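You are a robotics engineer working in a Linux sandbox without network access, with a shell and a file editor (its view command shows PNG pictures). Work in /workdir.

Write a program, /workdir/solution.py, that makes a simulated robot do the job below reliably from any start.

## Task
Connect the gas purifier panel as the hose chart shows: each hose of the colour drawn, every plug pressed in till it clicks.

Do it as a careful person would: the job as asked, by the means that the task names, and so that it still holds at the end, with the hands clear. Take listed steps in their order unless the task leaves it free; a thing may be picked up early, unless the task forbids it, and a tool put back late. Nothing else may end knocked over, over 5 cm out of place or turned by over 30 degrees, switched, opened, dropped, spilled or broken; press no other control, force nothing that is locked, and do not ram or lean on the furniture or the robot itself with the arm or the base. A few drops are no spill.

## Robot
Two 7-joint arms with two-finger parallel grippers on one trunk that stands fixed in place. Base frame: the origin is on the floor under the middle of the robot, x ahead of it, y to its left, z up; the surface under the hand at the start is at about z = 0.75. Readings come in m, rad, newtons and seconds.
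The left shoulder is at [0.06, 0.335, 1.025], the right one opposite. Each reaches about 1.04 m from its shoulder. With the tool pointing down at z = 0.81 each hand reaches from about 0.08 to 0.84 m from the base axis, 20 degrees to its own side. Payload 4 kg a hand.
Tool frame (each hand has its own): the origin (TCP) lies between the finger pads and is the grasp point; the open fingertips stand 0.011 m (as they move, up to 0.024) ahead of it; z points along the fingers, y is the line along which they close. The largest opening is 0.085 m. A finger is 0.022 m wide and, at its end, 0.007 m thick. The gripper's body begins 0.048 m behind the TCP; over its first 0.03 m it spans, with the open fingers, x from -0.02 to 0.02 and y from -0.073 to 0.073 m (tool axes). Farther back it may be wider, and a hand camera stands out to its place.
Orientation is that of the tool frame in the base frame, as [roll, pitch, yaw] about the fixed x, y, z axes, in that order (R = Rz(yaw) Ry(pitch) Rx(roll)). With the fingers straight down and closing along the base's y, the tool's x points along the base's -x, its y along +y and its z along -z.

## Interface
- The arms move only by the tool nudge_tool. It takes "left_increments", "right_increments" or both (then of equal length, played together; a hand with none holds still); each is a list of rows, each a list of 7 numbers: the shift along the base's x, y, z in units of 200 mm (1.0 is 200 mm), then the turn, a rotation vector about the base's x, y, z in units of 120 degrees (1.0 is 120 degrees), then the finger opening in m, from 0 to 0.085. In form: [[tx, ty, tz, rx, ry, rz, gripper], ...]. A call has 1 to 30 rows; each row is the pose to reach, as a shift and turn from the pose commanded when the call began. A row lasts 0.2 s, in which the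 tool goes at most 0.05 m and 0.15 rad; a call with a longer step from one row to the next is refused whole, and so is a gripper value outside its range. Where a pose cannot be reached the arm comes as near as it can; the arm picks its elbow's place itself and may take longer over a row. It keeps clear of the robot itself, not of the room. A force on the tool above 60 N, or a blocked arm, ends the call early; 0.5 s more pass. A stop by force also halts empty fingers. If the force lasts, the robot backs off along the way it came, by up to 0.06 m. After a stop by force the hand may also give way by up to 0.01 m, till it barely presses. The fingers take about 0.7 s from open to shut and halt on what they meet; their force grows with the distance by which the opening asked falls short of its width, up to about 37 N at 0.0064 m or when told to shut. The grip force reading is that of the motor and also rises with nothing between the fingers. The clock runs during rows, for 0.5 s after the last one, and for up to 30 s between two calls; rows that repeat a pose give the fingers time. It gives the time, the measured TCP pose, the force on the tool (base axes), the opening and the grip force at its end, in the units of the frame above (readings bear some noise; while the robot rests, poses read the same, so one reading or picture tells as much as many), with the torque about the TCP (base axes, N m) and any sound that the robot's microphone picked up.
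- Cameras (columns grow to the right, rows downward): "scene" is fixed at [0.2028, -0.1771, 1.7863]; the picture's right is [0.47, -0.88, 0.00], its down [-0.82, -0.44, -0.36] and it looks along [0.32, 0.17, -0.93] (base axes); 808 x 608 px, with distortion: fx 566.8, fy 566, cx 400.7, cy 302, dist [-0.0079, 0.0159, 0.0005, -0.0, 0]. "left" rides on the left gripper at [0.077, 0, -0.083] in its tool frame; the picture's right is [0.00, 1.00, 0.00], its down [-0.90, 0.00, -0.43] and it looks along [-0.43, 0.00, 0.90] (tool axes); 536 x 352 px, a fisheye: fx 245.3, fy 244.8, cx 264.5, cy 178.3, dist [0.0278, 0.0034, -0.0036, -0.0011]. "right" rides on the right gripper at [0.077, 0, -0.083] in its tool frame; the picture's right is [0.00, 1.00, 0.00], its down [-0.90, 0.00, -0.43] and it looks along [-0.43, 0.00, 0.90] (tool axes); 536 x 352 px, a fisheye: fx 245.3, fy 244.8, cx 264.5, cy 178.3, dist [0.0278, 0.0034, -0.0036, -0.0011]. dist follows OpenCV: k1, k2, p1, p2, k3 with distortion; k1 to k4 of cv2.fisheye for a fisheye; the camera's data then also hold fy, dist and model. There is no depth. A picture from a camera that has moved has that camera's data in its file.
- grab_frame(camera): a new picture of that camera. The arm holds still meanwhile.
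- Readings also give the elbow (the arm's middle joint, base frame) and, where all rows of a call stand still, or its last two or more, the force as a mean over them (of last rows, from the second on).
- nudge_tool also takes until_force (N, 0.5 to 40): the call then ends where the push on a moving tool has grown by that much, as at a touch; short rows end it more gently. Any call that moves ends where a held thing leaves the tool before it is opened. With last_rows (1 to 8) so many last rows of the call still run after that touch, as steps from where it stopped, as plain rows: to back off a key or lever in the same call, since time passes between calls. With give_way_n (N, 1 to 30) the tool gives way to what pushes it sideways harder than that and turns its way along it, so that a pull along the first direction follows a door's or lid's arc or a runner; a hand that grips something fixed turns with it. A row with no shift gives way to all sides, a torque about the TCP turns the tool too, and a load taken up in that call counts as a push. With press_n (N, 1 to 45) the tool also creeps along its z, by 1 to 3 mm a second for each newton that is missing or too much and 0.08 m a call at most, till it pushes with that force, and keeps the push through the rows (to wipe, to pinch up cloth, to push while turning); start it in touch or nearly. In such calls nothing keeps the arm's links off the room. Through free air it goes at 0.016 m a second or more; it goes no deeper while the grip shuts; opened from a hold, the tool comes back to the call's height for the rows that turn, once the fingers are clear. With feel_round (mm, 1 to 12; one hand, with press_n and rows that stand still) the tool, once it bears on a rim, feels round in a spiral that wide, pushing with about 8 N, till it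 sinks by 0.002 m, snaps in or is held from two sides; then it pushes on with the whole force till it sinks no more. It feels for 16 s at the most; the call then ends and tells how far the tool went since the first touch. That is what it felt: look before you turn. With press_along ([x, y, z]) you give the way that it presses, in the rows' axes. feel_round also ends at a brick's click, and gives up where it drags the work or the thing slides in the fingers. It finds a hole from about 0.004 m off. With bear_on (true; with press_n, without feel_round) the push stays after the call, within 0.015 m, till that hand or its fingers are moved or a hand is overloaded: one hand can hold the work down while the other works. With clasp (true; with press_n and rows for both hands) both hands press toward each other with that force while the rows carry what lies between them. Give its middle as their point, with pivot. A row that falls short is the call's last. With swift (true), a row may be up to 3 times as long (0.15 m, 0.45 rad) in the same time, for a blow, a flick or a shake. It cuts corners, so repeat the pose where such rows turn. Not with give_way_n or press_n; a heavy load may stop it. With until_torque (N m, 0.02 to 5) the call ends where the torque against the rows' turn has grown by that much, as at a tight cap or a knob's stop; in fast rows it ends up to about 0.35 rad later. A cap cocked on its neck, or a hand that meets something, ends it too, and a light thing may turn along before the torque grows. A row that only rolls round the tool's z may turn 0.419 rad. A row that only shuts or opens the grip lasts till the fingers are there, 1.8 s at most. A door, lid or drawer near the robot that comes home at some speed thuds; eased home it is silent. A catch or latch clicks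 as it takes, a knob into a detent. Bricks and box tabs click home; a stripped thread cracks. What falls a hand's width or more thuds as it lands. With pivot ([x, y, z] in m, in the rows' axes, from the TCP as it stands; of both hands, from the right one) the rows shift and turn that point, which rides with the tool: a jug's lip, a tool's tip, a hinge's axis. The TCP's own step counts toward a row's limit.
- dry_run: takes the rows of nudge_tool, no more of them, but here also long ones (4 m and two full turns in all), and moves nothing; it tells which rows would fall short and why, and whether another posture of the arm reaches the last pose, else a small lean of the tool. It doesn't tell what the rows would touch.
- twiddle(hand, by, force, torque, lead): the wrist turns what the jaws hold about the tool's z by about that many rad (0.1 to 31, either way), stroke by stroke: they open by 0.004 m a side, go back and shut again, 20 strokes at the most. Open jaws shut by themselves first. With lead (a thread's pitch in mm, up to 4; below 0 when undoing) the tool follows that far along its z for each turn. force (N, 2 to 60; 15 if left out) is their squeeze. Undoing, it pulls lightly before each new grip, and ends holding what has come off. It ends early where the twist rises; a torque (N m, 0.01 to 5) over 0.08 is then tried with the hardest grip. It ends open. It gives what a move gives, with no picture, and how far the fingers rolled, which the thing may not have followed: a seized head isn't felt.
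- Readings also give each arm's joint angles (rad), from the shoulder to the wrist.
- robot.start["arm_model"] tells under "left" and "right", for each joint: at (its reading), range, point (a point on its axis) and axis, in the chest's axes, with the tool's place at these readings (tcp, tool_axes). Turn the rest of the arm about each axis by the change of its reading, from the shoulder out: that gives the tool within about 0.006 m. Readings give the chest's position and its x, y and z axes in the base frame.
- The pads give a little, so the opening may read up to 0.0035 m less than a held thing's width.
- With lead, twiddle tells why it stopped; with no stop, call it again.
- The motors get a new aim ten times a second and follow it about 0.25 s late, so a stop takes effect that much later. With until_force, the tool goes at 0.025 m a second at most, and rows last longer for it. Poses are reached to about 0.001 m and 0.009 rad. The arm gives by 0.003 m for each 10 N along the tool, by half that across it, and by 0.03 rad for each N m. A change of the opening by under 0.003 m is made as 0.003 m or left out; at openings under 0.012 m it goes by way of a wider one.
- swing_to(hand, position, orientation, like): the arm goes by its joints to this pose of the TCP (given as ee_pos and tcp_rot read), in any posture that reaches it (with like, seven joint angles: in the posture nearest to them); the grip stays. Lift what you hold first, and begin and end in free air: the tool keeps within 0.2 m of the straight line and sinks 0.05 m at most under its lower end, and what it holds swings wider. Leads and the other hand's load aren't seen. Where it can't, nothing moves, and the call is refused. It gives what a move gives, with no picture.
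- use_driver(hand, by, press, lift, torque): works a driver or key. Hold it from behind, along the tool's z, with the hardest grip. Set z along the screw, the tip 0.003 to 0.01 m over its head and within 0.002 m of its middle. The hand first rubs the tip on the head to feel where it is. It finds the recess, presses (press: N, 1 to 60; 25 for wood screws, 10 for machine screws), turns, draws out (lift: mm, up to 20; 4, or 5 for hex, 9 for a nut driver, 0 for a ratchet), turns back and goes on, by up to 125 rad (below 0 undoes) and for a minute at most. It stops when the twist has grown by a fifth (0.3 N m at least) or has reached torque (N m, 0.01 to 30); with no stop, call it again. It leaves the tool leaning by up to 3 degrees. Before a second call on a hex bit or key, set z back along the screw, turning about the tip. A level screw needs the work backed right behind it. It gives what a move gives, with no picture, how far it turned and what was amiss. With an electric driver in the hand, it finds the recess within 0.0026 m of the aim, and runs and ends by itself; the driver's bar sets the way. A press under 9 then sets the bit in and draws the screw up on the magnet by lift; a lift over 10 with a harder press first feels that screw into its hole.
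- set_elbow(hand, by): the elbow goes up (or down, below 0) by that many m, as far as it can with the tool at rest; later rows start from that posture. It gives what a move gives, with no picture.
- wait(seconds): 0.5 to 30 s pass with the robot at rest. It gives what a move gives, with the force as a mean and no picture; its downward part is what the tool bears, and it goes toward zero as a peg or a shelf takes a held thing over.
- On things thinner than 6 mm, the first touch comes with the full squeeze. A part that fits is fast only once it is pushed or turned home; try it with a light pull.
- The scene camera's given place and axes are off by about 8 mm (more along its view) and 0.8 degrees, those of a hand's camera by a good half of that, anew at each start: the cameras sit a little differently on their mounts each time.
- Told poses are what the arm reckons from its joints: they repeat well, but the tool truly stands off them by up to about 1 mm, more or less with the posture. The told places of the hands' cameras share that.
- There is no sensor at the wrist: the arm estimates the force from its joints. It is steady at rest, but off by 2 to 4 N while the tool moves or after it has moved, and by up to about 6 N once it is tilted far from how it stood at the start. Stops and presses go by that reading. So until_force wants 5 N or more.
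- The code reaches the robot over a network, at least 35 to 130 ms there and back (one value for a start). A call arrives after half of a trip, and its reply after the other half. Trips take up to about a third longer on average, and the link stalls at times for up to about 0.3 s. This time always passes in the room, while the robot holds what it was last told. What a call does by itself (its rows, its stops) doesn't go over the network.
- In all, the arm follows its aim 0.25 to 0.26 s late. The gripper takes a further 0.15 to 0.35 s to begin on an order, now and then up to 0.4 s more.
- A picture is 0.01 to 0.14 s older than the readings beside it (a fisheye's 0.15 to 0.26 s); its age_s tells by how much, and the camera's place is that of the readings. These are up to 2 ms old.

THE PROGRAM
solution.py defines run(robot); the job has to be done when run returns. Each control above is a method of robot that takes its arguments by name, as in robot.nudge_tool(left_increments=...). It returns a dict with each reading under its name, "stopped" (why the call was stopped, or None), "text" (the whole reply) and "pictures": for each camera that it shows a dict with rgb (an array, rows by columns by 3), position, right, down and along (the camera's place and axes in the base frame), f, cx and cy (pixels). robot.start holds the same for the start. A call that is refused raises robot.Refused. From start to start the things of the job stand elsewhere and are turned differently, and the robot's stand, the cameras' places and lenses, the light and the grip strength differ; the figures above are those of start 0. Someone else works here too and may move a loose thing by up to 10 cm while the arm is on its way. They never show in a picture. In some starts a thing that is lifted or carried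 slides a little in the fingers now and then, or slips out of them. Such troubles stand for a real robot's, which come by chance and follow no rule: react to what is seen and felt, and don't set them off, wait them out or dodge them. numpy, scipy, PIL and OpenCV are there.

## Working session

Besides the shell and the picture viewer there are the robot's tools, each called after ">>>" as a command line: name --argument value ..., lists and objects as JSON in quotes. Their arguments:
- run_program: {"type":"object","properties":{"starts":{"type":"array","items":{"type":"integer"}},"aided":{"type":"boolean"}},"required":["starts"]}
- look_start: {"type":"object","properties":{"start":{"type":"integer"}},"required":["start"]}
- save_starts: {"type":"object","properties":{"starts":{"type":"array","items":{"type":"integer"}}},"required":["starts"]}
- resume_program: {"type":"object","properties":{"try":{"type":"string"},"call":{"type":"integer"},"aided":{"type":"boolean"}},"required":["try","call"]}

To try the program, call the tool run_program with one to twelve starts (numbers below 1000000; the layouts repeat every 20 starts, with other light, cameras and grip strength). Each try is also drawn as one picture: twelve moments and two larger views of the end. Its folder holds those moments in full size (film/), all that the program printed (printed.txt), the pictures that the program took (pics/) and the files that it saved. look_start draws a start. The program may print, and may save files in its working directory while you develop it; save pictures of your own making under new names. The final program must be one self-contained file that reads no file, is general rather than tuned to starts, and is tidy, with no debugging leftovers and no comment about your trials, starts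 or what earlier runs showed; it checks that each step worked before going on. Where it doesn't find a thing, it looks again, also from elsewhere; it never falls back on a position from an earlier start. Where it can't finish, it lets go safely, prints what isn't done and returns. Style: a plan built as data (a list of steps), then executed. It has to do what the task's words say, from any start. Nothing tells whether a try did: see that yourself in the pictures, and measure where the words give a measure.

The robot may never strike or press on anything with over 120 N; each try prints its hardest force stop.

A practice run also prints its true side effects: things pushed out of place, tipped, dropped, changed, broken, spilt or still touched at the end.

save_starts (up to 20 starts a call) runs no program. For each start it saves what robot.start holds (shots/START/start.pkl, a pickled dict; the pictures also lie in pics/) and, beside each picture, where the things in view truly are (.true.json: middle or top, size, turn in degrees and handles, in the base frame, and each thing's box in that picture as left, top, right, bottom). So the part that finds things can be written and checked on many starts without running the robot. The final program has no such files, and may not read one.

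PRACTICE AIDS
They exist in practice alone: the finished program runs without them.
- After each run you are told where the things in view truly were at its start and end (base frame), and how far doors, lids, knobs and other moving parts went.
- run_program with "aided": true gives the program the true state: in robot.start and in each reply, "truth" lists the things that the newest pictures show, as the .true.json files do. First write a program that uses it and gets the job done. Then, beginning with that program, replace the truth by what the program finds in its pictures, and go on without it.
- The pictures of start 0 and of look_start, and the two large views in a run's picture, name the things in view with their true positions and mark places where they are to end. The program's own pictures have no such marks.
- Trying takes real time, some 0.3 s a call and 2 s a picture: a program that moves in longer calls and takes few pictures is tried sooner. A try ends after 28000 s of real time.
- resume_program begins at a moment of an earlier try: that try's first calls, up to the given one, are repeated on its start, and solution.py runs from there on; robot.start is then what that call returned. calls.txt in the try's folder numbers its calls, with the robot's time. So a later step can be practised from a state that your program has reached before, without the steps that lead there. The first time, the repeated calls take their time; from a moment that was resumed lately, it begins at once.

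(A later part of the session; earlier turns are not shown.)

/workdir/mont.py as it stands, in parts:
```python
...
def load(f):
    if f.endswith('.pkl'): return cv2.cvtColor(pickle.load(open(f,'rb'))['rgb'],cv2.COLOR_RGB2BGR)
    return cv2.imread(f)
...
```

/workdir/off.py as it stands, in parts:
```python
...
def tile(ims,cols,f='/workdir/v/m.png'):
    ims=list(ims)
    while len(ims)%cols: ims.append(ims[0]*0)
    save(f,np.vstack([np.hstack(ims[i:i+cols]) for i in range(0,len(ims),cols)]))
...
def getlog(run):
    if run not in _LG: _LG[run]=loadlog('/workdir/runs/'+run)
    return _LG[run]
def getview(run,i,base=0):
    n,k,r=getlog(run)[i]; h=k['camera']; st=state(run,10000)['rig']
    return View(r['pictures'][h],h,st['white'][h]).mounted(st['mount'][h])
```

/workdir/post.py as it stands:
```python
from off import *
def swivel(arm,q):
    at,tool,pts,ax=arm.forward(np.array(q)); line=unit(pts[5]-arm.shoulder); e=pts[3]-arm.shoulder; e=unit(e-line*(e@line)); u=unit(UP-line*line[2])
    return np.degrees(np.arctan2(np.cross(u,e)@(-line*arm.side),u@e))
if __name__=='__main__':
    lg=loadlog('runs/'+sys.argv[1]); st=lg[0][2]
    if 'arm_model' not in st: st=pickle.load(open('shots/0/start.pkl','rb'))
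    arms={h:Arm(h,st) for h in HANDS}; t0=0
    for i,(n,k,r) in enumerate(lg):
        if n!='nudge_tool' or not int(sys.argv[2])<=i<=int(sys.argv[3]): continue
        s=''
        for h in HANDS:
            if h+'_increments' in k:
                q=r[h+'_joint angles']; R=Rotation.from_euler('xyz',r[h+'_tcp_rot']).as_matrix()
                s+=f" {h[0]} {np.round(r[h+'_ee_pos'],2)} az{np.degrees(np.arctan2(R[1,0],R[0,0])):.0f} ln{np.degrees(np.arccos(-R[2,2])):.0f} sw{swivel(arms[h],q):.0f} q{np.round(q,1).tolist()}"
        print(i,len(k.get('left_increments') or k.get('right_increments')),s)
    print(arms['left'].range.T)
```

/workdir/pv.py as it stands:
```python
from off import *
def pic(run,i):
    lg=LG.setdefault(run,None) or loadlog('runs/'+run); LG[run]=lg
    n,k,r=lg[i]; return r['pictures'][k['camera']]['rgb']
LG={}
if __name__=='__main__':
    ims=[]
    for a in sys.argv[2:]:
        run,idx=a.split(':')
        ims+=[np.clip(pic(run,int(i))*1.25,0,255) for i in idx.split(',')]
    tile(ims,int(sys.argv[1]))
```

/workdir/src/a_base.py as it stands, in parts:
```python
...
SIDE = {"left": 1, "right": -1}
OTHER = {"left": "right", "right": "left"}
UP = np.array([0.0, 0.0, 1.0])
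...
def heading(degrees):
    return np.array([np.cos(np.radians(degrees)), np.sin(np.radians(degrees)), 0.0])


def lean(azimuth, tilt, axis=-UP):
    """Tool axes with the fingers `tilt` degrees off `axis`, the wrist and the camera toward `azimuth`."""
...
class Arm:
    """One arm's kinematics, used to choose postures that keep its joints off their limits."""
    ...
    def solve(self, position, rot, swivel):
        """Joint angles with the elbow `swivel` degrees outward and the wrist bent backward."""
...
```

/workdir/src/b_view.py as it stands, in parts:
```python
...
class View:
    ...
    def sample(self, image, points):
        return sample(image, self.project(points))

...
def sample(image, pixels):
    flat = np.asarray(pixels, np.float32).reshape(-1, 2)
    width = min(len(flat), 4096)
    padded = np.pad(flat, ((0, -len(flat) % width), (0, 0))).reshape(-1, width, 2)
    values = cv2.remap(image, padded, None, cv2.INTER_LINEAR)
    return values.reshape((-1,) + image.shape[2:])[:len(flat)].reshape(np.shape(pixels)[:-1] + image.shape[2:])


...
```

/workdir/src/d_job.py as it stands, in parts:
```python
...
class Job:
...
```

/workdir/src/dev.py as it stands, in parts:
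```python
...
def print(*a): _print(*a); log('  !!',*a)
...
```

```bash
cd /workdir && grep -n -E -B6 'between.*(\[0.64\]|\[0.83\])' runs/022_start7/trace.txt | grep -E 'grab|##' | cut -c1-130; sed -n '168,186p' runs/022_start7/trace.txt | cut -c1-220
```

```text
141-      [101 grab_frame t= real=354(+0.7) right ]
142-  ## hanging2 [0.364, -0.014, 0.908] tilt 6.8 [1.0, 0.93, 0.98]  ERR [-0.7, 0.1, -1.9] ang 3.1 truetilt 8
144-      [103 grab_frame t= real=357(+0.8) right ]
145:  ## between [0.362, -0.01, 0.909] tilt 7.9 [0.64]  ERR [-3.3, -5.2, -1.8] ang 1.4 truetilt 8 [-2.6, 3.1, 1.0]
287-      [203 grab_frame t= real=569(+0.8) right ]
288-  ## hanging2 [0.374, -0.026, 0.899] tilt 14.6 [1.0, 0.95, 0.86]  ERR [-0.5, -1.3, -0.3] ang 5.2 truetilt 14
290-      [205 grab_frame t= real=571(+0.7) right ]
291:  ## between [0.373, -0.023, 0.898] tilt 13.3 [0.83]  ERR [-1.3, 0.1, -0.7] ang 5.7 truetilt 15 [-1.9, 2.0, 2.2]
      [118 nudge_tool t=209.4 real=396(+2.9) l:[0.514, -0.101, 0.969] w=0.0325 F=[0.8, 0.1, -1.4] r:[0.594, -0.266, 0.878] w=0.0143 F=[1.1, 0.5, 2.1]  ]
      [119 nudge_tool t=211.8 real=399(+2.8) l:[0.559, -0.104, 0.831] w=0.0325 F=[-1.9, -0.2, -1.7]  ]
      [120 nudge_tool t=213.6 real=401(+2.1) l:[0.573, -0.106, 0.826] w=0.0325 F=[-1.9, -0.1, 1.1] ["stopped in row 6 (left hand): the force on the tool changed by as much as was asked; the commanded pose now lies on the
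  !! OXYGEN OUT to CARRIER: a hand did not get to its place (stopped in row 6 (left hand): the force on the tool changed by as much as was asked; the commanded pose now lies on the row's line, as far along as the tool go
      [121 nudge_tool t=215.3 real=403(+2.2) l:[0.557, -0.103, 0.959] w=0.0325 F=[0.0, 1.1, -2.0] r:[0.588, -0.282, 0.89] w=0.0143 F=[0.7, 2.0, 1.8]  ]
== checkpoint 121 step 2 {'left': None, 'right': 'askew'} 1 [[0.5, 0.8, -0.8, 1.4, -1.9, -1.1, -1.6], [-0.9, 1.5, -1.9, 1.7, -1.9, -1.3, 0.4]]
      [122 nudge_tool t=216.3 real=404(+1.1) l:[0.514, -0.102, 0.97] w=0.0325 F=[0.3, -0.5, -0.9] r:[0.594, -0.266, 0.878] w=0.0143 F=[1.3, 0.3, 3.4]  ]
      [123 nudge_tool t=218.7 real=406(+1.9) l:[0.56, -0.104, 0.83] w=0.0325 F=[0.5, 0.1, 0.2]  ]
      [124 nudge_tool t=220.5 real=408(+1.6) l:[0.572, -0.106, 0.825] w=0.032 F=[-2.5, -0.1, -0.6] ["stopped in row 6 (left hand): the force on the tool changed by as much as was asked; the commanded pose now lies on the
  !! OXYGEN OUT to CARRIER: a hand did not get to its place (stopped in row 6 (left hand): the force on the tool changed by as much as was asked; the commanded pose now lies on the row's line, as far along as the tool go
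      [125 nudge_tool t=222.2 real=410(+2.4) l:[0.556, -0.103, 0.96] w=0.0325 F=[-0.8, -0.2, -2.8] r:[0.589, -0.281, 0.89] w=0.0143 F=[0.3, 1.6, 3.3]  ]
      [126 nudge_tool t=224.4 real=413(+2.7) r:[0.589, -0.281, 0.85] w=0.0143 F=[2.3, 1.5, 4.6]  ]
      [127 nudge_tool t=225.7 real=414(+1.7) r:[0.589, -0.281, 0.85] w=0.0504 F=[2.4, 1.6, 4.8]  ]
      [128 nudge_tool t=227.3 real=416(+1.3) r:[0.583, -0.297, 0.96] w=0.0504 F=[1.8, 1.5, 3.1]  ]
==== step 3 connect ['brown', 'OXYGEN IN', 'MOISTURE OUT']
== checkpoint 128 step 3 {'left': None, 'right': None} 1 [[0.5, 0.8, -0.8, 1.4, -1.9, -1.1, -1.6], [-0.9, 1.4, -1.9, 1.6, -2.0, -1.4, 0.4]]
      [129 nudge_tool t=230.6 real=417(+1.7) l:[0.583, 0.228, 0.866] w=0.0504 F=[0.0, 0.8, -1.0] r:[0.44, -0.25, 1.019] w=0.0504 F=[1.2, 1.8, 4.2]  ]
      [130 grab_frame t= real=418(+0.8) left ]
  ## lying [0.581, 0.229, 0.757] tilt 90.0 [1.0]  ERR [3.3, 0.6, 0.4] ang 0.1 truetilt 90
```

```bash
cd /workdir && python3 pv.py 3 022_start7:98,101,103,200,203,205 2>&1 | tail -1; grep -E '^ +\[(9[5-9]|19[7-9]|20[01]) grab' runs/022_start7/trace.txt | cut -c1-60
```

```text
KeyError: 'camera'
      [96 grab_frame t= real=348(+1.1) left ]
      [97 grab_frame t= real=348(+0.7) right ]
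      [198 grab_frame t= real=561(+1.0) left ]
      [199 grab_frame t= real=562(+0.7) right ]
```

```bash
cd /workdir && python3 pv.py 3 022_start7:97,101,103,199,203,205 2>&1 | tail -1
```

```text
(no output)
```

View /workdir/v/m.png

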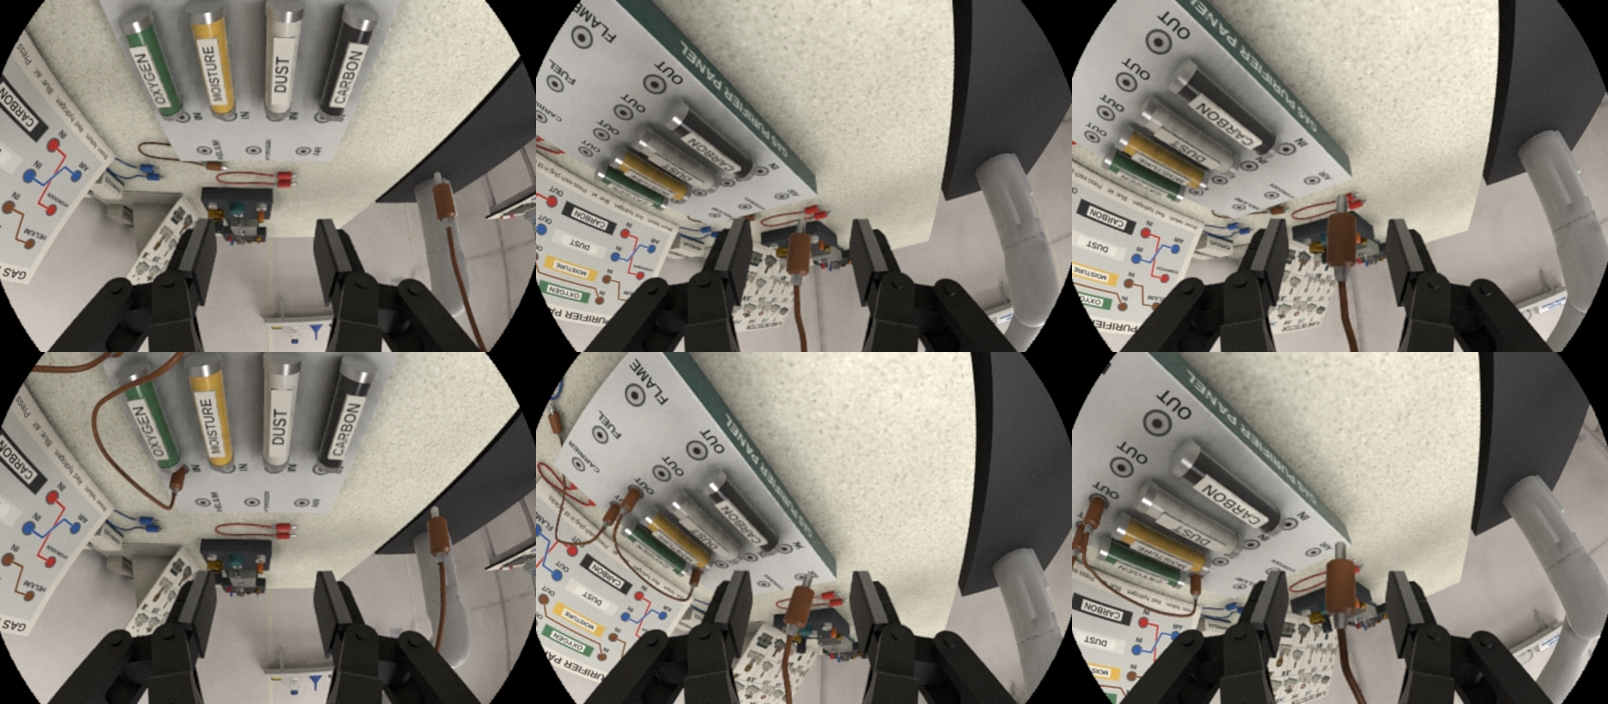

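```bash
cd /workdir && cat > catches.py <<'E'
from off import *
import re
def catches(run):
    lg=getlog(run); out=[]; lastgrab=[]; last=None
    tr=open(f'runs/{run}/trace.txt').read().split('\n'); n=0; cur={}
    for l in tr:
        m=re.match(r' +\[(\d+) (\w+)',l)
        if m:
            n=int(m[1])
            if m[2]=='grab_frame': lastgrab.append(n)
        if l.startswith('== checkpoint'): st=l
        if '## hanging ' in l: cur=dict(run=run,views=lastgrab[-2:],along='along' in st,l1=l)
        if '## hanging2' in l: cur.update(v3=n,l2=l); out.append(cur)
        if '## between' in l: cur.update(v4=n,l3=l)
        if '## held' in l: cur.update(shut=n,l4=l)
    return out
def rd(run,i):
    lg=getlog(run)
    while 'left_ee_pos' not in lg[i][2]: i-=1
    return lg[i][2]
def pose(r,h): return np.array(r[h+'_ee_pos']),Rotation.from_euler('xyz',r[h+'_tcp_rot']).as_matrix()
def tp(run,i,p):
    T=[t for t in getlog(run)[i][2].get('truth',[]) if 'plug' in t['name']]
    t=min(T,key=lambda t:np.linalg.norm(t['centre']-p)) if T else None
    return np.array(t['centre']) if t and np.linalg.norm(t['centre']-p)<0.03 else None
if __name__=='__main__':
  np.set_printoptions(precision=0,suppress=True)
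  for run in sys.argv[1:]:
    for c in catches(run):
        if 'v4' not in c: continue
        h=getlog(run)[c['v3']][1]['camera']; p,R=pose(rd(run,c['v4']),h); ph,Rh=pose(rd(run,c['v4']),OTHER[h]); pl=p+R@Job.GRIP_AT
        a,b=tp(run,c['v3'],pl),tp(run,c.get('shut',c['v4']),pl)
        if a is None or b is None: continue
        ax=R@[np.sin(.61),0,np.cos(.61)]; out=heading(SIDE[h]*115); lat=np.cross(UP,out)*SIDE[h]
        print(run[4:],c['v3'],h[0],'2nd' if c['along'] else '1st','pin out/lat',np.degrees([ax@out,ax@lat]),'lean %.0f'%np.degrees(np.arccos(-R[2,2])),'holder out/lat/up',1000*np.array([(ph-pl)@out,(ph-pl)@lat,(ph-pl)[2]]),'moved',1000*np.array([(b-a)@out,(b-a)@lat,(b-a)[2]]))
E
python3 catches.py 022_start0 022_start3 022_start6 022_start7 | sort -k4,4 -s | cut -c6-
```

```text
0 31 l 1st pin out/lat [-0.  6.] lean 36 holder out/lat/up [-54.  54. 245.] moved [-0. -1.  0.]
0 79 l 1st pin out/lat [1. 5.] lean 35 holder out/lat/up [-58.  55. 243.] moved [ 0. -1.  0.]
0 176 r 1st pin out/lat [3. 3.] lean 32 holder out/lat/up [-57.  55. 241.] moved [0. 0. 0.]
0 388 l 1st pin out/lat [ 9. 13.] lean 29 holder out/lat/up [-53.  63. 243.] moved [0. 0. 0.]
0 399 l 1st pin out/lat [ 9. 13.] lean 29 holder out/lat/up [-52.  62. 244.] moved [0. 0. 0.]
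0 446 r 1st pin out/lat [3. 8.] lean 33 holder out/lat/up [-53.  56. 241.] moved [0. 0. 0.]
3 31 l 1st pin out/lat [-2.  5.] lean 37 holder out/lat/up [-52.  52. 243.] moved [0. 0. 0.]
3 84 l 1st pin out/lat [1. 7.] lean 35 holder out/lat/up [-59.  54. 241.] moved [0. 1. 0.]
3 131 r 1st pin out/lat [-4.  5.] lean 39 holder out/lat/up [-44.  63. 252.] moved [0. 0. 0.]
3 377 l 1st pin out/lat [3. 5.] lean 32 holder out/lat/up [-57.  55. 240.] moved [0. 0. 0.]
3 389 l 1st pin out/lat [2. 7.] lean 34 holder out/lat/up [-53.  55. 240.] moved [-0. -1.  0.]
3 436 r 1st pin out/lat [0. 5.] lean 35 holder out/lat/up [-51.  56. 242.] moved [-0. -1. -1.]
6 31 l 1st pin out/lat [0. 6.] lean 35 holder out/lat/up [-50.  51. 242.] moved [-0. -1.  0.]
6 119 r 1st pin out/lat [-4. -1.] lean 39 holder out/lat/up [-40.  64. 241.] moved [-11.  -2.   0.]
6 141 r 1st pin out/lat [-4. -1.] lean 39 holder out/lat/up [-39.  64. 242.] moved [-10.  -2.   0.]
6 165 l 1st pin out/lat [-1.  4.] lean 36 holder out/lat/up [-50.  52. 242.] moved [ 0. -1.  0.]
6 434 l 1st pin out/lat [-1.  5.] lean 36 holder out/lat/up [-50.  56. 241.] moved [ 1. -0.  0.]
6 481 r 1st pin out/lat [1. 5.] lean 34 holder out/lat/up [-56.  52. 237.] moved [0. 0. 0.]
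6 545 r 1st pin out/lat [ 5. -1.] lean 30 holder out/lat/up [ 17. -47. 271.] moved [0. 1. 0.]
7 39 l 1st pin out/lat [-5.  1.] lean 40 holder out/lat/up [-40.  68. 249.] moved [-1. -0.  0.]
7 142 r 1st pin out/lat [-0.  7.] lean 36 holder out/lat/up [-54.  54. 245.] moved [-0.  1.  0.]
7 189 l 1st pin out/lat [-2.  5.] lean 37 holder out/lat/up [-53.  54. 245.] moved [-0. -1.  0.]
7 404 r 1st pin out/lat [-3.  0.] lean 38 holder out/lat/up [-45.  70. 244.] moved [-4.  1.  0.]
7 498 l 1st pin out/lat [ 19. -22.] lean 29 holder out/lat/up [  3.  47. 241.] moved [0. 1. 0.]
0 45 r 2nd pin out/lat [ 5. 12.] lean 32 holder out/lat/up [-25.  49. 219.] moved [0. 0. 0.]
0 189 l 2nd pin out/lat [ 0. 13.] lean 37 holder out/lat/up [-37.  49. 215.] moved [-0. -1.  0.]
0 413 r 2nd pin out/lat [-4.  6.] lean 39 holder out/lat/up [-38.  36. 211.] moved [ 0.  0. -1.]
0 460 l 2nd pin out/lat [-2. 11.] lean 38 holder out/lat/up [-40.  47. 214.] moved [-0. -1.  0.]
3 50 r 2nd pin out/lat [ 4. 13.] lean 33 holder out/lat/up [-31.  46. 219.] moved [-0. -1.  0.]
3 97 r 2nd pin out/lat [ 1. 14.] lean 36 holder out/lat/up [-38.  50. 217.] moved [0. 0. 0.]
3 145 l 2nd pin out/lat [-2. 18.] lean 40 holder out/lat/up [-41.  28. 199.] moved [-0. -1.  0.]
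3 403 r 2nd pin out/lat [ 1. 11.] lean 35 holder out/lat/up [-32.  46. 216.] moved [ 0.  0. -1.]
3 449 l 2nd pin out/lat [ 4. 13.] lean 33 holder out/lat/up [-29.  47. 216.] moved [0. 0. 0.]
3 462 l 2nd pin out/lat [ 3. 14.] lean 35 holder out/lat/up [-29.  48. 218.] moved [-0. -1.  0.]
6 45 r 2nd pin out/lat [ 4. 12.] lean 33 holder out/lat/up [-34.  47. 215.] moved [0. 1. 0.]
6 179 r 2nd pin out/lat [ 3. 14.] lean 35 holder out/lat/up [-36.  50. 215.] moved [-1.  0.  0.]
6 448 r 2nd pin out/lat [ 1. 14.] lean 36 holder out/lat/up [-28.  46. 216.] moved [0. 1. 0.]
6 495 l 2nd pin out/lat [ 1. 14.] lean 36 holder out/lat/up [-28.  48. 217.] moved [ 0. -1. -1.]
7 53 r 2nd pin out/lat [0. 8.] lean 35 holder out/lat/up [-38.  39. 202.] moved [-7. -0. -2.]
7 65 r 2nd pin out/lat [1. 9.] lean 35 holder out/lat/up [-36.  38. 206.] moved [-9.  1.  0.]
7 77 r 2nd pin out/lat [1. 7.] lean 35 holder out/lat/up [-33.  37. 207.] moved [-8.  0. -1.]
7 89 r 2nd pin out/lat [0. 8.] lean 36 holder out/lat/up [-33.  37. 206.] moved [-8.  2. -1.]
7 101 r 2nd pin out/lat [-0.  7.] lean 36 holder out/lat/up [-31.  36. 207.] moved [-10.   0.   1.]
7 156 l 2nd pin out/lat [ 3. 14.] lean 34 holder out/lat/up [-37.  52. 216.] moved [-0. -1.  0.]
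7 203 r 2nd pin out/lat [ 4. 14.] lean 34 holder out/lat/up [-39.  50. 217.] moved [-1. -0.  0.]
7 221 r 2nd pin out/lat [-3. 21.] lean 43 holder out/lat/up [-31.  45. 217.] moved [0. 0. 0.]
7 520 r 2nd pin out/lat [ 0. 30.] lean 46 holder out/lat/up [-23.  51. 209.] moved [-1.  0.  0.]
```

```bash
cd /workdir && python3 - <<'E'
from catches import *
for run,v3 in (('022_start6',119),('022_start7',101),('022_start7',203),('022_start6',481)):
    c=[c for c in catches(run) if c['v3']==v3][0]; print(c['views'],c['v3'],c['v4'])
    h=getlog(run)[v3][1]['camera']
    for i in (c['views'][0],c['v3'],c['v4']):
        r=rd(run,i); p=np.array(r[h+'_ee_pos']); T=getlog(run)[i][2]['truth']
        t=[t for t in T if 'hose' in t['name'] and t['centre'][2]>0.88]
        print(i,'catcher',p,'holder',r[OTHER[h]+'_ee_pos'],[(x['name'][-4:],x['centre']) for x in t])
E
python3 pv.py 3 022_start6:114,115,121,476,477,483
```

```text
[114, 115] 119 121
114 catcher [ 0.4999 -0.0458  0.9504] holder [0.3454, 0.0594, 1.1447] [('hose', [0.37, -0.01, 1.044]), ('plug', [0.387, -0.004, 0.9]), ('plug', [0.349, 0.053, 1.128])]
119 catcher [ 0.3619 -0.0519  0.9208] holder [0.3454, 0.0595, 1.1446] [('hose', [0.37, -0.01, 1.044]), ('plug', [0.387, -0.004, 0.9]), ('plug', [0.349, 0.053, 1.128])]
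121 catcher [ 0.3816 -0.0131  0.9204] holder [0.3454, 0.0595, 1.1447] [('hose', [0.375, -0.005, 1.043]), ('plug', [0.393, 0.005, 0.9]), ('plug', [0.349, 0.053, 1.128])]
[96, 97] 101 103
96 catcher [ 0.5007 -0.0492  0.95  ] holder [0.3447, 0.0299, 1.1149] [('hose', [0.361, -0.023, 1.048]), ('plug', [0.364, -0.014, 0.908]), ('plug', [0.349, 0.02, 1.095])]
101 catcher [ 0.3413 -0.064   0.9264] holder [0.3446, 0.0298, 1.1148] [('hose', [0.361, -0.023, 1.048]), ('plug', [0.364, -0.014, 0.908]), ('plug', [0.349, 0.02, 1.095])]
103 catcher [ 0.3616 -0.0234  0.9252] holder [0.3446, 0.0298, 1.1148] [('hose', [0.364, -0.017, 1.048]), ('plug', [0.365, -0.005, 0.909]), ('plug', [0.349, 0.02, 1.095])]
[198, 199] 203 205
198 catcher [ 0.4994 -0.05    0.9496] holder [0.3452, 0.0301, 1.1152] [('hose', [0.379, -0.004, 1.04]), ('plug', [0.349, 0.022, 1.097]), ('plug', [0.375, -0.026, 0.899])]
203 catcher [ 0.3502 -0.0731  0.9252] holder [0.3451, 0.0302, 1.1148] [('hose', [0.378, -0.002, 1.039]), ('plug', [0.349, 0.022, 1.096]), ('plug', [0.374, -0.025, 0.897])]
205 catcher [ 0.3749 -0.0363  0.9156] holder [0.3452, 0.0302, 1.1148] [('hose', [0.378, -0.002, 1.038]), ('plug', [0.349, 0.022, 1.096]), ('plug', [0.374, -0.023, 0.897])]
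[476, 477] 481 483
476 catcher [ 0.5001 -0.0452  0.95  ] holder [0.345, 0.0596, 1.1448] [('hose', [0.385, -0.002, 1.046]), ('plug', [0.348, 0.054, 1.128]), ('plug', [0.368, -0.014, 0.903])]
481 catcher [ 0.3465 -0.0615  0.9285] holder [0.345, 0.0597, 1.1448] [('hose', [0.385, -0.002, 1.045]), ('plug', [0.348, 0.054, 1.128]), ('plug', [0.368, -0.014, 0.903])]
483 catcher [ 0.3664 -0.022   0.9254] holder [0.345, 0.0596, 1.1448] [('hose', [0.385, -0.002, 1.045]), ('plug', [0.348, 0.054, 1.128]), ('plug', [0.368, -0.014, 0.903])]
```

```bash
cd /workdir && ls runs/022_start7/film | head -20; python3 - <<'E'
import cv2,glob,numpy as np
f=sorted(glob.glob('/workdir/runs/022_start7/film/*'))
ims=[cv2.imread(x) for x in f[:12]]; print(ims[0].shape)
s=[cv2.resize(i,(533,400)) for i in ims[1:7]]
cv2.imwrite('/workdir/v/m.png',np.vstack([np.hstack(s[:3]),np.hstack(s[3:])]))
E
```

```text
00_0s.png
01_57s.png
02_86s.png
03_129s.png
04_187s.png
05_232s.png
06_327s.png
07_411s.png
08_567s.png
09_778s.png
10_866s.png
11_993s.png
(400, 640, 3)
```

View /workdir/v/m.png

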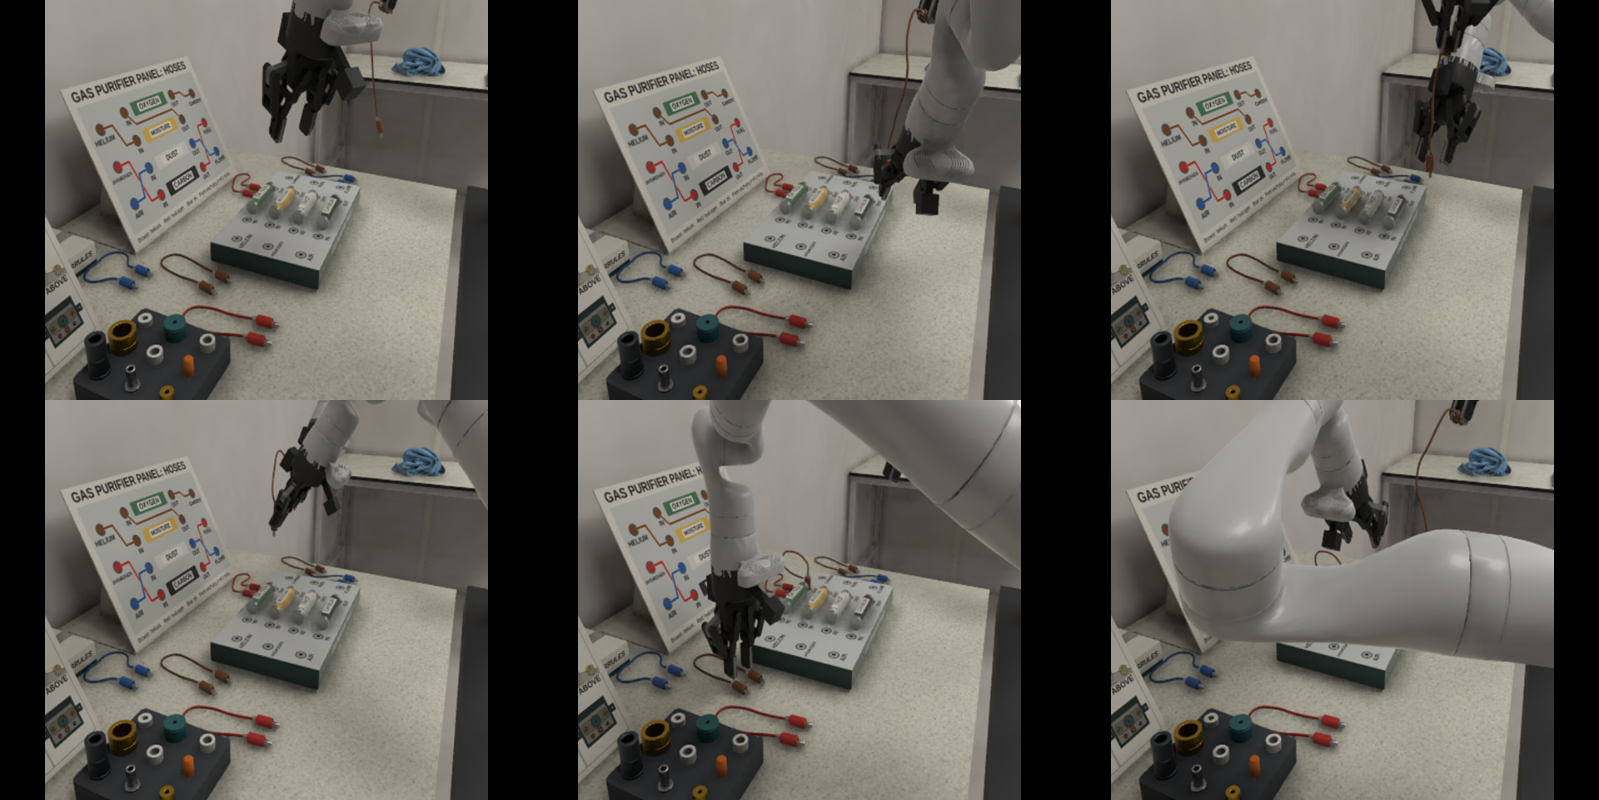

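```bash
cd /workdir && python3 - <<'E'
import cv2,glob,numpy as np
f=sorted(glob.glob('/workdir/runs/022_start7/film/*'))
a=cv2.imread(f[4])[0:160,280:440]; b=cv2.imread(f[6])[40:200,260:420]; c=cv2.imread(f[2])[80:240,380:540]
cv2.imwrite('/workdir/v/m.png',np.hstack([np.clip(cv2.resize(x,(480,480),interpolation=cv2.INTER_CUBIC)*1.9,0,255) for x in (a,b,c)]))
E
```

```text
[ WARN:0@0.053] global loadsave.cpp:1063 imwrite_ Unsupported depth image for selected encoder is fallbacked to CV_8U.
```

View /workdir/v/m.png

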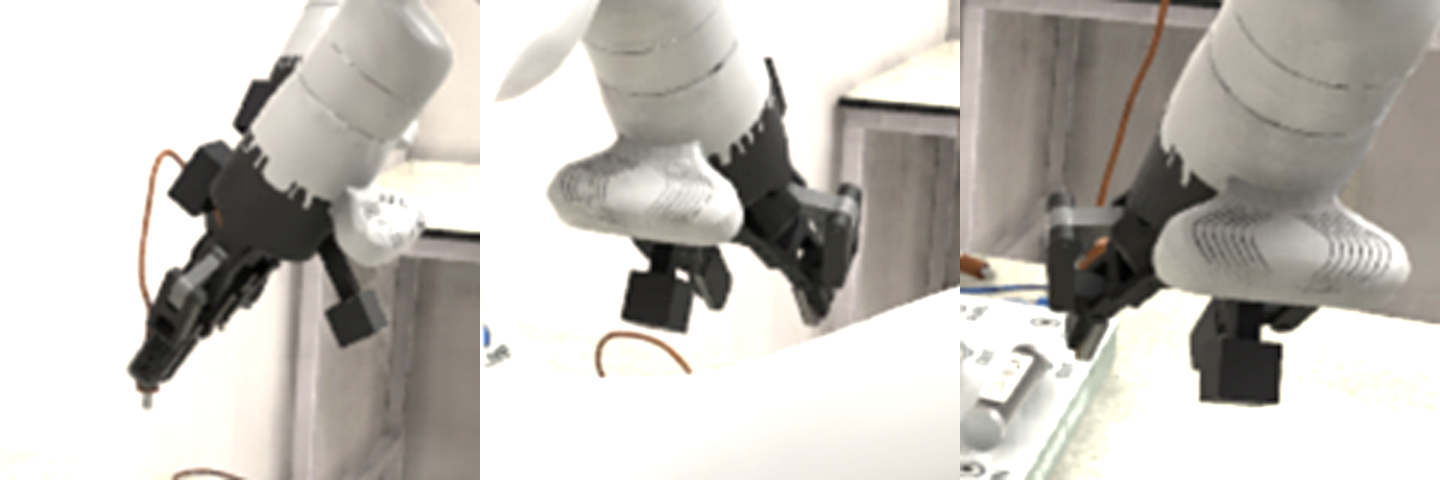

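```bash
cd /workdir && python3 - <<'E'
from catches import *
ims=[]
for run,v3 in (('022_start6',119),('022_start7',101),('022_start7',203),('022_start6',481),('022_start3',50)):
    c=[c for c in catches(run) if c['v3']==v3][0]
    h=getlog(run)[v3][1]['camera']; p,R=pose(rd(run,c['v4']),h); v=getview(run,c['views'][1])
    xs,zs=np.meshgrid(np.arange(0.06,-0.12,-0.0006),np.arange(-0.18,0.06,0.0006))
    P=p+xs[...,None]*R[:,0]+zs[...,None]*R[:,2]
    im=np.clip(v.sample(v.rgb,P)*1.4,0,255).astype(np.uint8).copy()
    f=lambda x,z:(int((0.06-x)/0.0006),int((z+0.18)/0.0006))
    pts=[(0.011,0.02),(0.011,-0.02),(0.02,-0.048),(0.02,-0.078),(0.04,-0.1),(0.045,-0.18)]
    cv2.polylines(im,[np.array([f(*q) for q in pts[::-1]]+[f(-x,z) for x,z in pts])],False,(0,255,0),1)
    for t in getlog(run)[v3][2]['truth']:
        if 'hose' in t['name'] and t['centre'][2]>0.88:
            q=R.T@(t['centre']-p); cv2.circle(im,f(q[0],q[2]),3,(255,0,255),-1)
            if t['name'][-4:]=='hose': print(run,v3,q)
    ims.append(im)
tile(ims,5)
E
```

```text
022_start6 119 [-0.0758  0.0099 -0.0979]
022_start7 101 [-0.07    0.0153 -0.0997]
022_start7 203 [-0.0886  0.0418 -0.0826]
022_start6 481 [-0.088   0.0029 -0.0854]
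022_start3 50 [-0.0854  0.0388 -0.0843]
```

View /workdir/v/m.png

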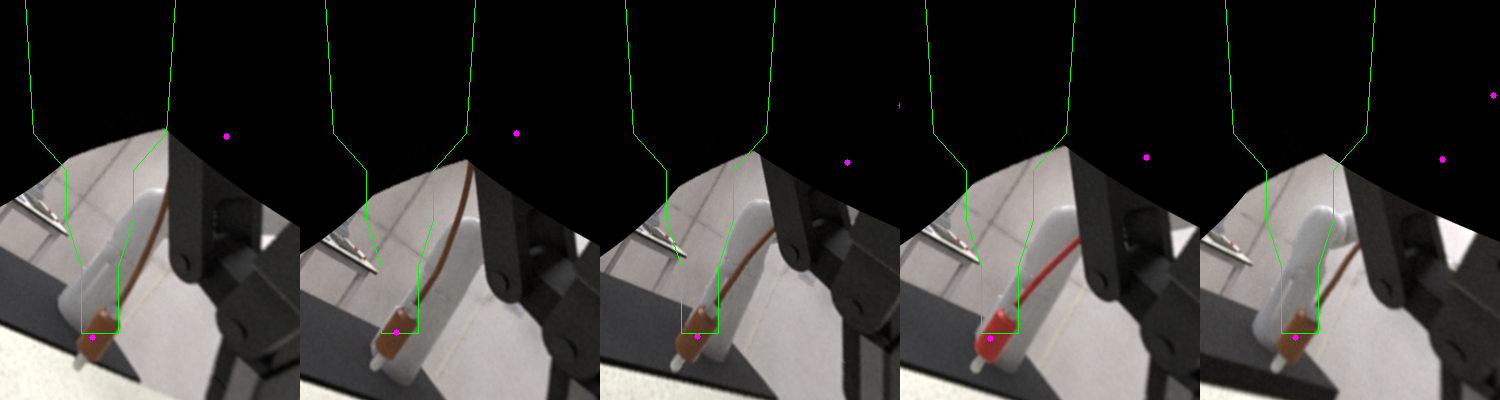

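```bash
cd /workdir && python3 - <<'E'
from off import *
st=pickle.load(open('shots/0/start.pkl','rb')); A=Arm('left',st); print(A.upper,A.fore,A.hand,A.shoulder)
def row(p,R):
    s=''
    for sw in (35,55,75):
        q=A.solve(p,R,sw); s+='  sw%d '%sw+('none' if q is None else 'q4 %.1f q5 %.1f q6 %.1f q7 %.1f'%tuple(q[3:]))
    return 'd %.2f'%np.linalg.norm(p-A.hand*R[:,2]-A.shoulder)+s
for sx,sz in ((0.37,0.90),(0.43,0.93),(0.47,0.93)):
    print('station',sx,sz)
    S=np.array([sx,0.03,sz])
    for az,tilt,back in ((115,35,0.1),(115,45,0.1),(115,60,0.1),(100,35,0.1),(90,45,0.1),(135,45,0.1),(115,35,0)):
        R=lean(az,tilt); print('  catch',az,tilt,back,row(S-R@Job.GRIP_AT+back*heading(az),R))
    for az in (65,115,175): print('  hold',az,row(S+[-0.025,0.06,0.245],lean(az,28)))
    print('  watch',row(S+[0.13,0.035,0.05],lean(88,40)))
E
```

```text
0.4207368417431495 0.3144302307348961 0.30950058158265215 [0.0595 0.3355 1.0247]
station 0.37 0.9
  catch 115 35 0.1 d 0.24  sw35 q4 2.5 q5 -2.2 q6 -0.1 q7 -0.2  sw55 q4 2.5 q5 -1.7 q6 -0.5 q7 -0.7  sw75 q4 2.5 q5 -1.7 q6 -0.8 q7 -0.8
  catch 115 45 0.1 d 0.20  sw35 q4 2.6 q5 0.6 q6 -0.2 q7 -2.8  sw55 q4 2.6 q5 -0.9 q6 -0.3 q7 -1.3  sw75 q4 2.6 q5 -1.3 q6 -0.6 q7 -1.0
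  catch 115 60 0.1 d 0.16  sw35 q4 2.8 q5 0.8 q6 -0.7 q7 -2.5  sw55 q4 2.8 q5 0.3 q6 -0.5 q7 -2.0  sw75 q4 2.8 q5 -0.4 q6 -0.6 q7 -1.4
  catch 100 35 0.1 d 0.30  sw35 q4 2.3 q5 3.1 q6 -0.3 q7 1.1  sw55 q4 2.3 q5 -2.4 q6 -0.5 q7 0.3  sw75 q4 2.3 q5 -2.0 q6 -0.8 q7 -0.1
  catch 90 45 0.1 d 0.33  sw35 q4 2.2 q5 2.7 q6 -0.5 q7 1.9  sw55 q4 2.2 q5 -2.9 q6 -0.5 q7 1.1  sw75 q4 2.2 q5 -2.3 q6 -0.6 q7 0.6
  catch 135 45 0.1 d 0.15  sw35 q4 2.8 q5 -0.7 q6 -0.8 q7 -2.5  sw55 q4 2.8 q5 -1.1 q6 -1.0 q7 -2.3  sw75 q4 2.8 q5 -1.3 q6 -1.3 q7 -2.2
  catch 115 35 0 d 0.31  sw35 q4 2.3 q5 -1.8 q6 -0.3 q7 -0.8  sw55 q4 2.3 q5 -1.6 q6 -0.6 q7 -0.9  sw75 q4 2.3 q5 -1.6 q6 -1.0 q7 -1.0
  hold 65 d 0.54  sw35 q4 1.5 q5 3.1 q6 -1.4 q7 1.3  sw55 q4 1.5 q5 -2.9 q6 -1.4 q7 1.0  sw75 q4 1.5 q5 -2.7 q6 -1.5 q7 0.7
  hold 115 d 0.47  sw35 q4 1.8 q5 -2.9 q6 -1.1 q7 0.2  sw55 q4 1.8 q5 -2.6 q6 -1.2 q7 -0.1  sw75 q4 1.8 q5 -2.3 q6 -1.4 q7 -0.4
  hold 175 d 0.48  sw35 q4 1.7 q5 -2.3 q6 -1.5 q7 -1.5  sw55 q4 1.7 q5 -2.1 q6 -1.7 q7 -1.6  sw75 q4 1.7 q5 -2.0 q6 -2.0 q7 -1.8
  watch d 0.48  sw35 q4 1.7 q5 3.0 q6 -0.7 q7 1.4  sw55 q4 1.7 q5 -2.8 q6 -0.8 q7 1.0  sw75 q4 1.7 q5 -2.4 q6 -0.9 q7 0.6
station 0.43 0.93
  catch 115 35 0.1 d 0.31  sw35 q4 2.3 q5 -2.8 q6 -0.3 q7 0.4  sw55 q4 2.3 q5 -2.1 q6 -0.5 q7 -0.2  sw75 q4 2.3 q5 -1.9 q6 -0.8 q7 -0.5
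  catch 115 45 0.1 d 0.27  sw35 q4 2.4 q5 2.3 q6 -0.1 q7 1.8  sw55 q4 2.4 q5 -1.8 q6 -0.3 q7 -0.4  sw75 q4 2.4 q5 -1.7 q6 -0.6 q7 -0.6
  catch 115 60 0.1 d 0.22  sw35 q4 2.6 q5 1.2 q6 -0.5 q7 -3.0  sw55 q4 2.6 q5 0.4 q6 -0.2 q7 -2.3  sw75 q4 2.6 q5 -0.9 q6 -0.4 q7 -1.0
  catch 100 35 0.1 d 0.37  sw35 q4 2.1 q5 3.1 q6 -0.5 q7 1.1  sw55 q4 2.1 q5 -2.5 q6 -0.6 q7 0.5  sw75 q4 2.1 q5 -2.2 q6 -0.9 q7 0.2
  catch 90 45 0.1 d 0.40  sw35 q4 2.0 q5 2.8 q6 -0.7 q7 1.7  sw55 q4 2.0 q5 -2.9 q6 -0.6 q7 1.2  sw75 q4 2.0 q5 -2.5 q6 -0.8 q7 0.7
  catch 135 45 0.1 d 0.21  sw35 q4 2.6 q5 -0.9 q6 -0.5 q7 -2.0  sw55 q4 2.6 q5 -1.2 q6 -0.8 q7 -1.8  sw75 q4 2.6 q5 -1.3 q6 -1.1 q7 -1.7
  catch 115 35 0 d 0.37  sw35 q4 2.1 q5 -2.4 q6 -0.3 q7 -0.1  sw55 q4 2.1 q5 -1.9 q6 -0.6 q7 -0.5  sw75 q4 2.1 q5 -1.7 q6 -0.9 q7 -0.6
  hold 65 d 0.60  sw35 q4 1.2 q5 3.1 q6 -1.6 q7 1.3  sw55 q4 1.2 q5 -2.9 q6 -1.6 q7 1.1  sw75 q4 1.2 q5 -2.7 q6 -1.7 q7 0.9
  hold 115 d 0.52  sw35 q4 1.6 q5 -2.9 q6 -1.2 q7 0.3  sw55 q4 1.6 q5 -2.6 q6 -1.3 q7 0.0  sw75 q4 1.6 q5 -2.4 q6 -1.5 q7 -0.2
  hold 175 d 0.52  sw35 q4 1.6 q5 -2.3 q6 -1.5 q7 -1.2  sw55 q4 1.6 q5 -2.1 q6 -1.7 q7 -1.4  sw75 q4 1.6 q5 -1.9 q6 -2.0 q7 -1.5
  watch d 0.55  sw35 q4 1.5 q5 3.0 q6 -0.9 q7 1.4  sw55 q4 1.5 q5 -2.8 q6 -0.9 q7 1.0  sw75 q4 1.5 q5 -2.5 q6 -1.1 q7 0.8
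station 0.47 0.93
  catch 115 35 0.1 d 0.34  sw35 q4 2.2 q5 -2.8 q6 -0.3 q7 0.5  sw55 q4 2.2 q5 -2.2 q6 -0.6 q7 -0.1  sw75 q4 2.2 q5 -1.9 q6 -0.9 q7 -0.4
  catch 115 45 0.1 d 0.30  sw35 q4 2.3 q5 2.5 q6 -0.2 q7 1.6  sw55 q4 2.3 q5 -2.0 q6 -0.3 q7 -0.1  sw75 q4 2.3 q5 -1.7 q6 -0.6 q7 -0.4
  catch 115 60 0.1 d 0.26  sw35 q4 2.4 q5 1.3 q6 -0.4 q7 3.1  sw55 q4 2.4 q5 0.5 q6 -0.1 q7 -2.4  sw75 q4 2.4 q5 -1.1 q6 -0.3 q7 -0.8
  catch 100 35 0.1 d 0.40  sw35 q4 2.0 q5 3.1 q6 -0.6 q7 1.2  sw55 q4 2.0 q5 -2.6 q6 -0.7 q7 0.6  sw75 q4 2.0 q5 -2.2 q6 -0.9 q7 0.3
  catch 90 45 0.1 d 0.43  sw35 q4 1.9 q5 2.8 q6 -0.7 q7 1.7  sw55 q4 1.9 q5 -2.9 q6 -0.7 q7 1.2  sw75 q4 1.9 q5 -2.5 q6 -0.8 q7 0.8
  catch 135 45 0.1 d 0.24  sw35 q4 2.5 q5 -0.8 q6 -0.4 q7 -1.9  sw55 q4 2.5 q5 -1.2 q6 -0.7 q7 -1.6  sw75 q4 2.5 q5 -1.3 q6 -1.0 q7 -1.5
  catch 115 35 0 d 0.40  sw35 q4 2.0 q5 -2.6 q6 -0.4 q7 0.1  sw55 q4 2.0 q5 -2.0 q6 -0.6 q7 -0.3  sw75 q4 2.0 q5 -1.8 q6 -0.9 q7 -0.5
  hold 65 d 0.63  sw35 q4 1.1 q5 3.1 q6 -1.6 q7 1.4  sw55 q4 1.1 q5 -2.9 q6 -1.7 q7 1.1  sw75 q4 1.1 q5 -2.7 q6 -1.7 q7 0.9
  hold 115 d 0.55  sw35 q4 1.5 q5 -2.9 q6 -1.2 q7 0.4  sw55 q4 1.5 q5 -2.6 q6 -1.3 q7 0.1  sw75 q4 1.5 q5 -2.3 q6 -1.5 q7 -0.1
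  hold 175 d 0.54  sw35 q4 1.5 q5 -2.3 q6 -1.5 q7 -1.1  sw55 q4 1.5 q5 -2.1 q6 -1.7 q7 -1.3  sw75 q4 1.5 q5 -1.9 q6 -1.9 q7 -1.4
  watch d 0.58  sw35 q4 1.3 q5 3.0 q6 -1.0 q7 1.4  sw55 q4 1.3 q5 -2.9 q6 -1.0 q7 1.1  sw75 q4 1.3 q5 -2.5 q6 -1.1 q7 0.9
```

```bash
cd /workdir && python3 post.py 022_start7 470 545 | grep ' l ' | cut -c1-95 | awk 'NR%2==1' | head -24; python3 post.py 022_start3 40 75 | cut -c1-170 | head -24
```

```text
475 12  l [0.5  0.02 0.95] az88 ln40 sw-19 q[0.6, 0.6, 0.6, 1.7, -1.1, 1.2, -1.0] r [ 0.34 -0.0
481 4  l [ 0.38 -0.01  0.96] az115 ln4 sw-57 q[1.6, 0.8, 1.5, 1.6, -0.8, 1.4, -2.1]
485 3  l [ 0.39 -0.02  0.95] az115 ln4 sw-62 q[1.6, 0.9, 1.5, 1.6, -0.9, 1.4, -2.1]
487 10  l [0.5  0.02 0.95] az88 ln40 sw-23 q[0.7, 0.6, 0.7, 1.7, -1.2, 1.2, -1.0] r [ 0.35 -0.0
495 9  l [0.31 0.08 0.95] az109 ln25 sw-60 q[2.3, 0.7, 2.0, 2.3, -0.9, 0.9, -1.7]
499 5  l [ 0.37 -0.01  0.92] az109 ln29 sw-39 q[2.0, 0.6, 1.3, 2.1, -0.6, 0.5, -2.4]
502 6  l [0.35 0.03 1.11] az115 ln28 sw-21 q[2.6, 0.2, 2.2, 1.8, -0.6, 1.1, -2.2] r [ 0.37 -0.1
514 8  l [0.34 0.03 1.12] az115 ln28 sw-20 q[2.6, 0.2, 2.2, 1.8, -0.6, 1.1, -2.2] r [ 0.5  -0.0
525 6  l [0.43 0.21 0.88] az110 ln35 sw17 q[2.4, -0.5, 2.5, 2.3, -0.7, 0.4, -1.1] r [0.42 0.05 
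534 4  l [0.51 0.13 0.85] az107 ln35 sw65 q[2.4, -1.2, 1.8, 2.0, 1.2, 0.6, -3.0]
537 5  l [0.51 0.13 0.82] az106 ln39 sw63 q[2.4, -1.2, 1.9, 2.1, 1.2, 0.5, -3.0]
539 6  l [0.49 0.19 0.89] az106 ln39 sw65 q[2.2, -1.1, 1.7, 2.1, 0.9, 0.6, -2.6]
541 13  l [0.46 0.14 0.98] az157 ln14 sw5 q[3.1, -0.2, 2.7, 1.9, -0.0, 0.8, -3.1] r [ 0.44 -0.1
42 5  r [ 0.56 -0.18  0.99] az-88 ln40 sw83 q[-0.7, 1.2, -1.7, 1.4, -2.4, -1.2, 0.9]
44 3  l [0.41 0.01 1.14] az115 ln28 sw78 q[-0.3, 0.8, -2.0, 1.6, -2.1, -1.4, -0.4] r [ 0.56 -0.07  0.95] az-88 ln40 sw78 q[-0.5, 1.2, -1.6, 1.5, -2.4, -1.0, 0.7]
48 8  r [ 0.38 -0.15  0.95] az-116 ln27 sw48 q[-0.9, 0.7, -1.6, 2.2, -2.5, -0.7, 0.1]
49 4  r [ 0.41 -0.08  0.94] az-116 ln26 sw43 q[-0.6, 0.6, -1.4, 2.1, -2.4, -0.6, -0.0]
51 5  r [ 0.44 -0.05  0.93] az-123 ln33 sw54 q[-0.5, 0.9, -1.4, 1.9, -2.5, -0.6, 0.0]
53 1  r [ 0.44 -0.05  0.93] az-123 ln33 sw54 q[-0.5, 0.9, -1.4, 1.9, -2.5, -0.6, 0.0]
54 10  l [ 0.69 -0.15  0.94] az174 ln35 sw59 q[0.5, 1.2, -1.1, 0.8, -1.6, -1.3, -1.2] r [ 0.7  -0.31  0.96] az-110 ln35 sw77 q[-0.7, 1.2, -1.5, 1.1, -2.4, -1.3, 0.9]
55 6  l [ 0.69 -0.15  0.85] az175 ln35 sw59 q[0.5, 1.3, -1.1, 0.9, -1.5, -1.2, -1.3] r [ 0.7  -0.31  0.88] az-110 ln35 sw77 q[-0.7, 1.3, -1.4, 1.2, -2.3, -1.1, 0.9]
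57 1  l [ 0.69 -0.15  0.83] az174 ln35 sw59 q[0.5, 1.3, -1.1, 0.9, -1.5, -1.2, -1.4]
58 5  l [ 0.69 -0.15  0.82] az174 ln36 sw57 q[0.5, 1.3, -1.0, 1.0, -1.5, -1.1, -1.4]
59 1  l [ 0.69 -0.16  0.82] az174 ln36 sw57 q[0.5, 1.3, -1.0, 1.0, -1.5, -1.1, -1.4]
60 6  l [ 0.63 -0.14  0.89] az175 ln36 sw55 q[0.4, 1.1, -1.1, 1.2, -1.5, -1.2, -1.5]
61 4  l [ 0.61 -0.05  0.98] az175 ln36 sw53 q[0.2, 0.9, -1.2, 1.4, -1.6, -1.3, -1.5]
62 4  r [ 0.68 -0.23  0.89] az-140 ln35 sw38 q[-0.6, 0.9, -0.9, 1.7, -2.5, -0.4, 0.1]
64 4  r [ 0.68 -0.23  0.85] az-141 ln35 sw75 q[-0.7, 1.3, -1.4, 1.7, -1.6, -0.8, -0.4]
66 1  r [ 0.68 -0.23  0.84] az-141 ln35 sw74 q[-0.7, 1.3, -1.4, 1.7, -1.6, -0.8, -0.4]
67 5  r [ 0.68 -0.23  0.82] az-141 ln36 sw73 q[-0.7, 1.3, -1.4, 1.7, -1.5, -0.7, -0.4]
68 1  r [ 0.68 -0.23  0.82] az-141 ln36 sw72 q[-0.7, 1.3, -1.4, 1.7, -1.5, -0.7, -0.4]
69 6  r [ 0.63 -0.27  0.89] az-140 ln36 sw74 q[-0.9, 1.2, -1.5, 1.8, -1.7, -0.8, -0.3]
70 3  r [ 0.6  -0.33  0.98] az-140 ln36 sw79 q[-1.1, 1.1, -1.7, 1.8, -2.0, -1.0, -0.1]
71 12  l [0.44 0.15 1.02] az150 ln20 sw64 q[-0.6, 0.8, -1.8, 1.9, -2.1, -1.3, -0.9] r [ 0.49 -0.39  0.87] az-143 ln0 sw66 q[-0.9, 1.1, -1.5, 1.8, -2.1, -1.4, -0.2]
73 4  r [ 0.49 -0.39  0.81] az-144 ln0 sw65 q[-0.9, 1.1, -1.4, 1.8, -2.0, -1.3, -0.3]
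74 7  r [ 0.49 -0.39  0.78] az-144 ln0 sw65 q[-0.8, 1.2, -1.3, 1.9, -1.9, -1.2, -0.3]
75 1  r [ 0.49 -0.39  0.78] az-144 ln0 sw65 q[-0.8, 1.2, -1.3, 1.9, -1.9, -1.2, -0.3]
```

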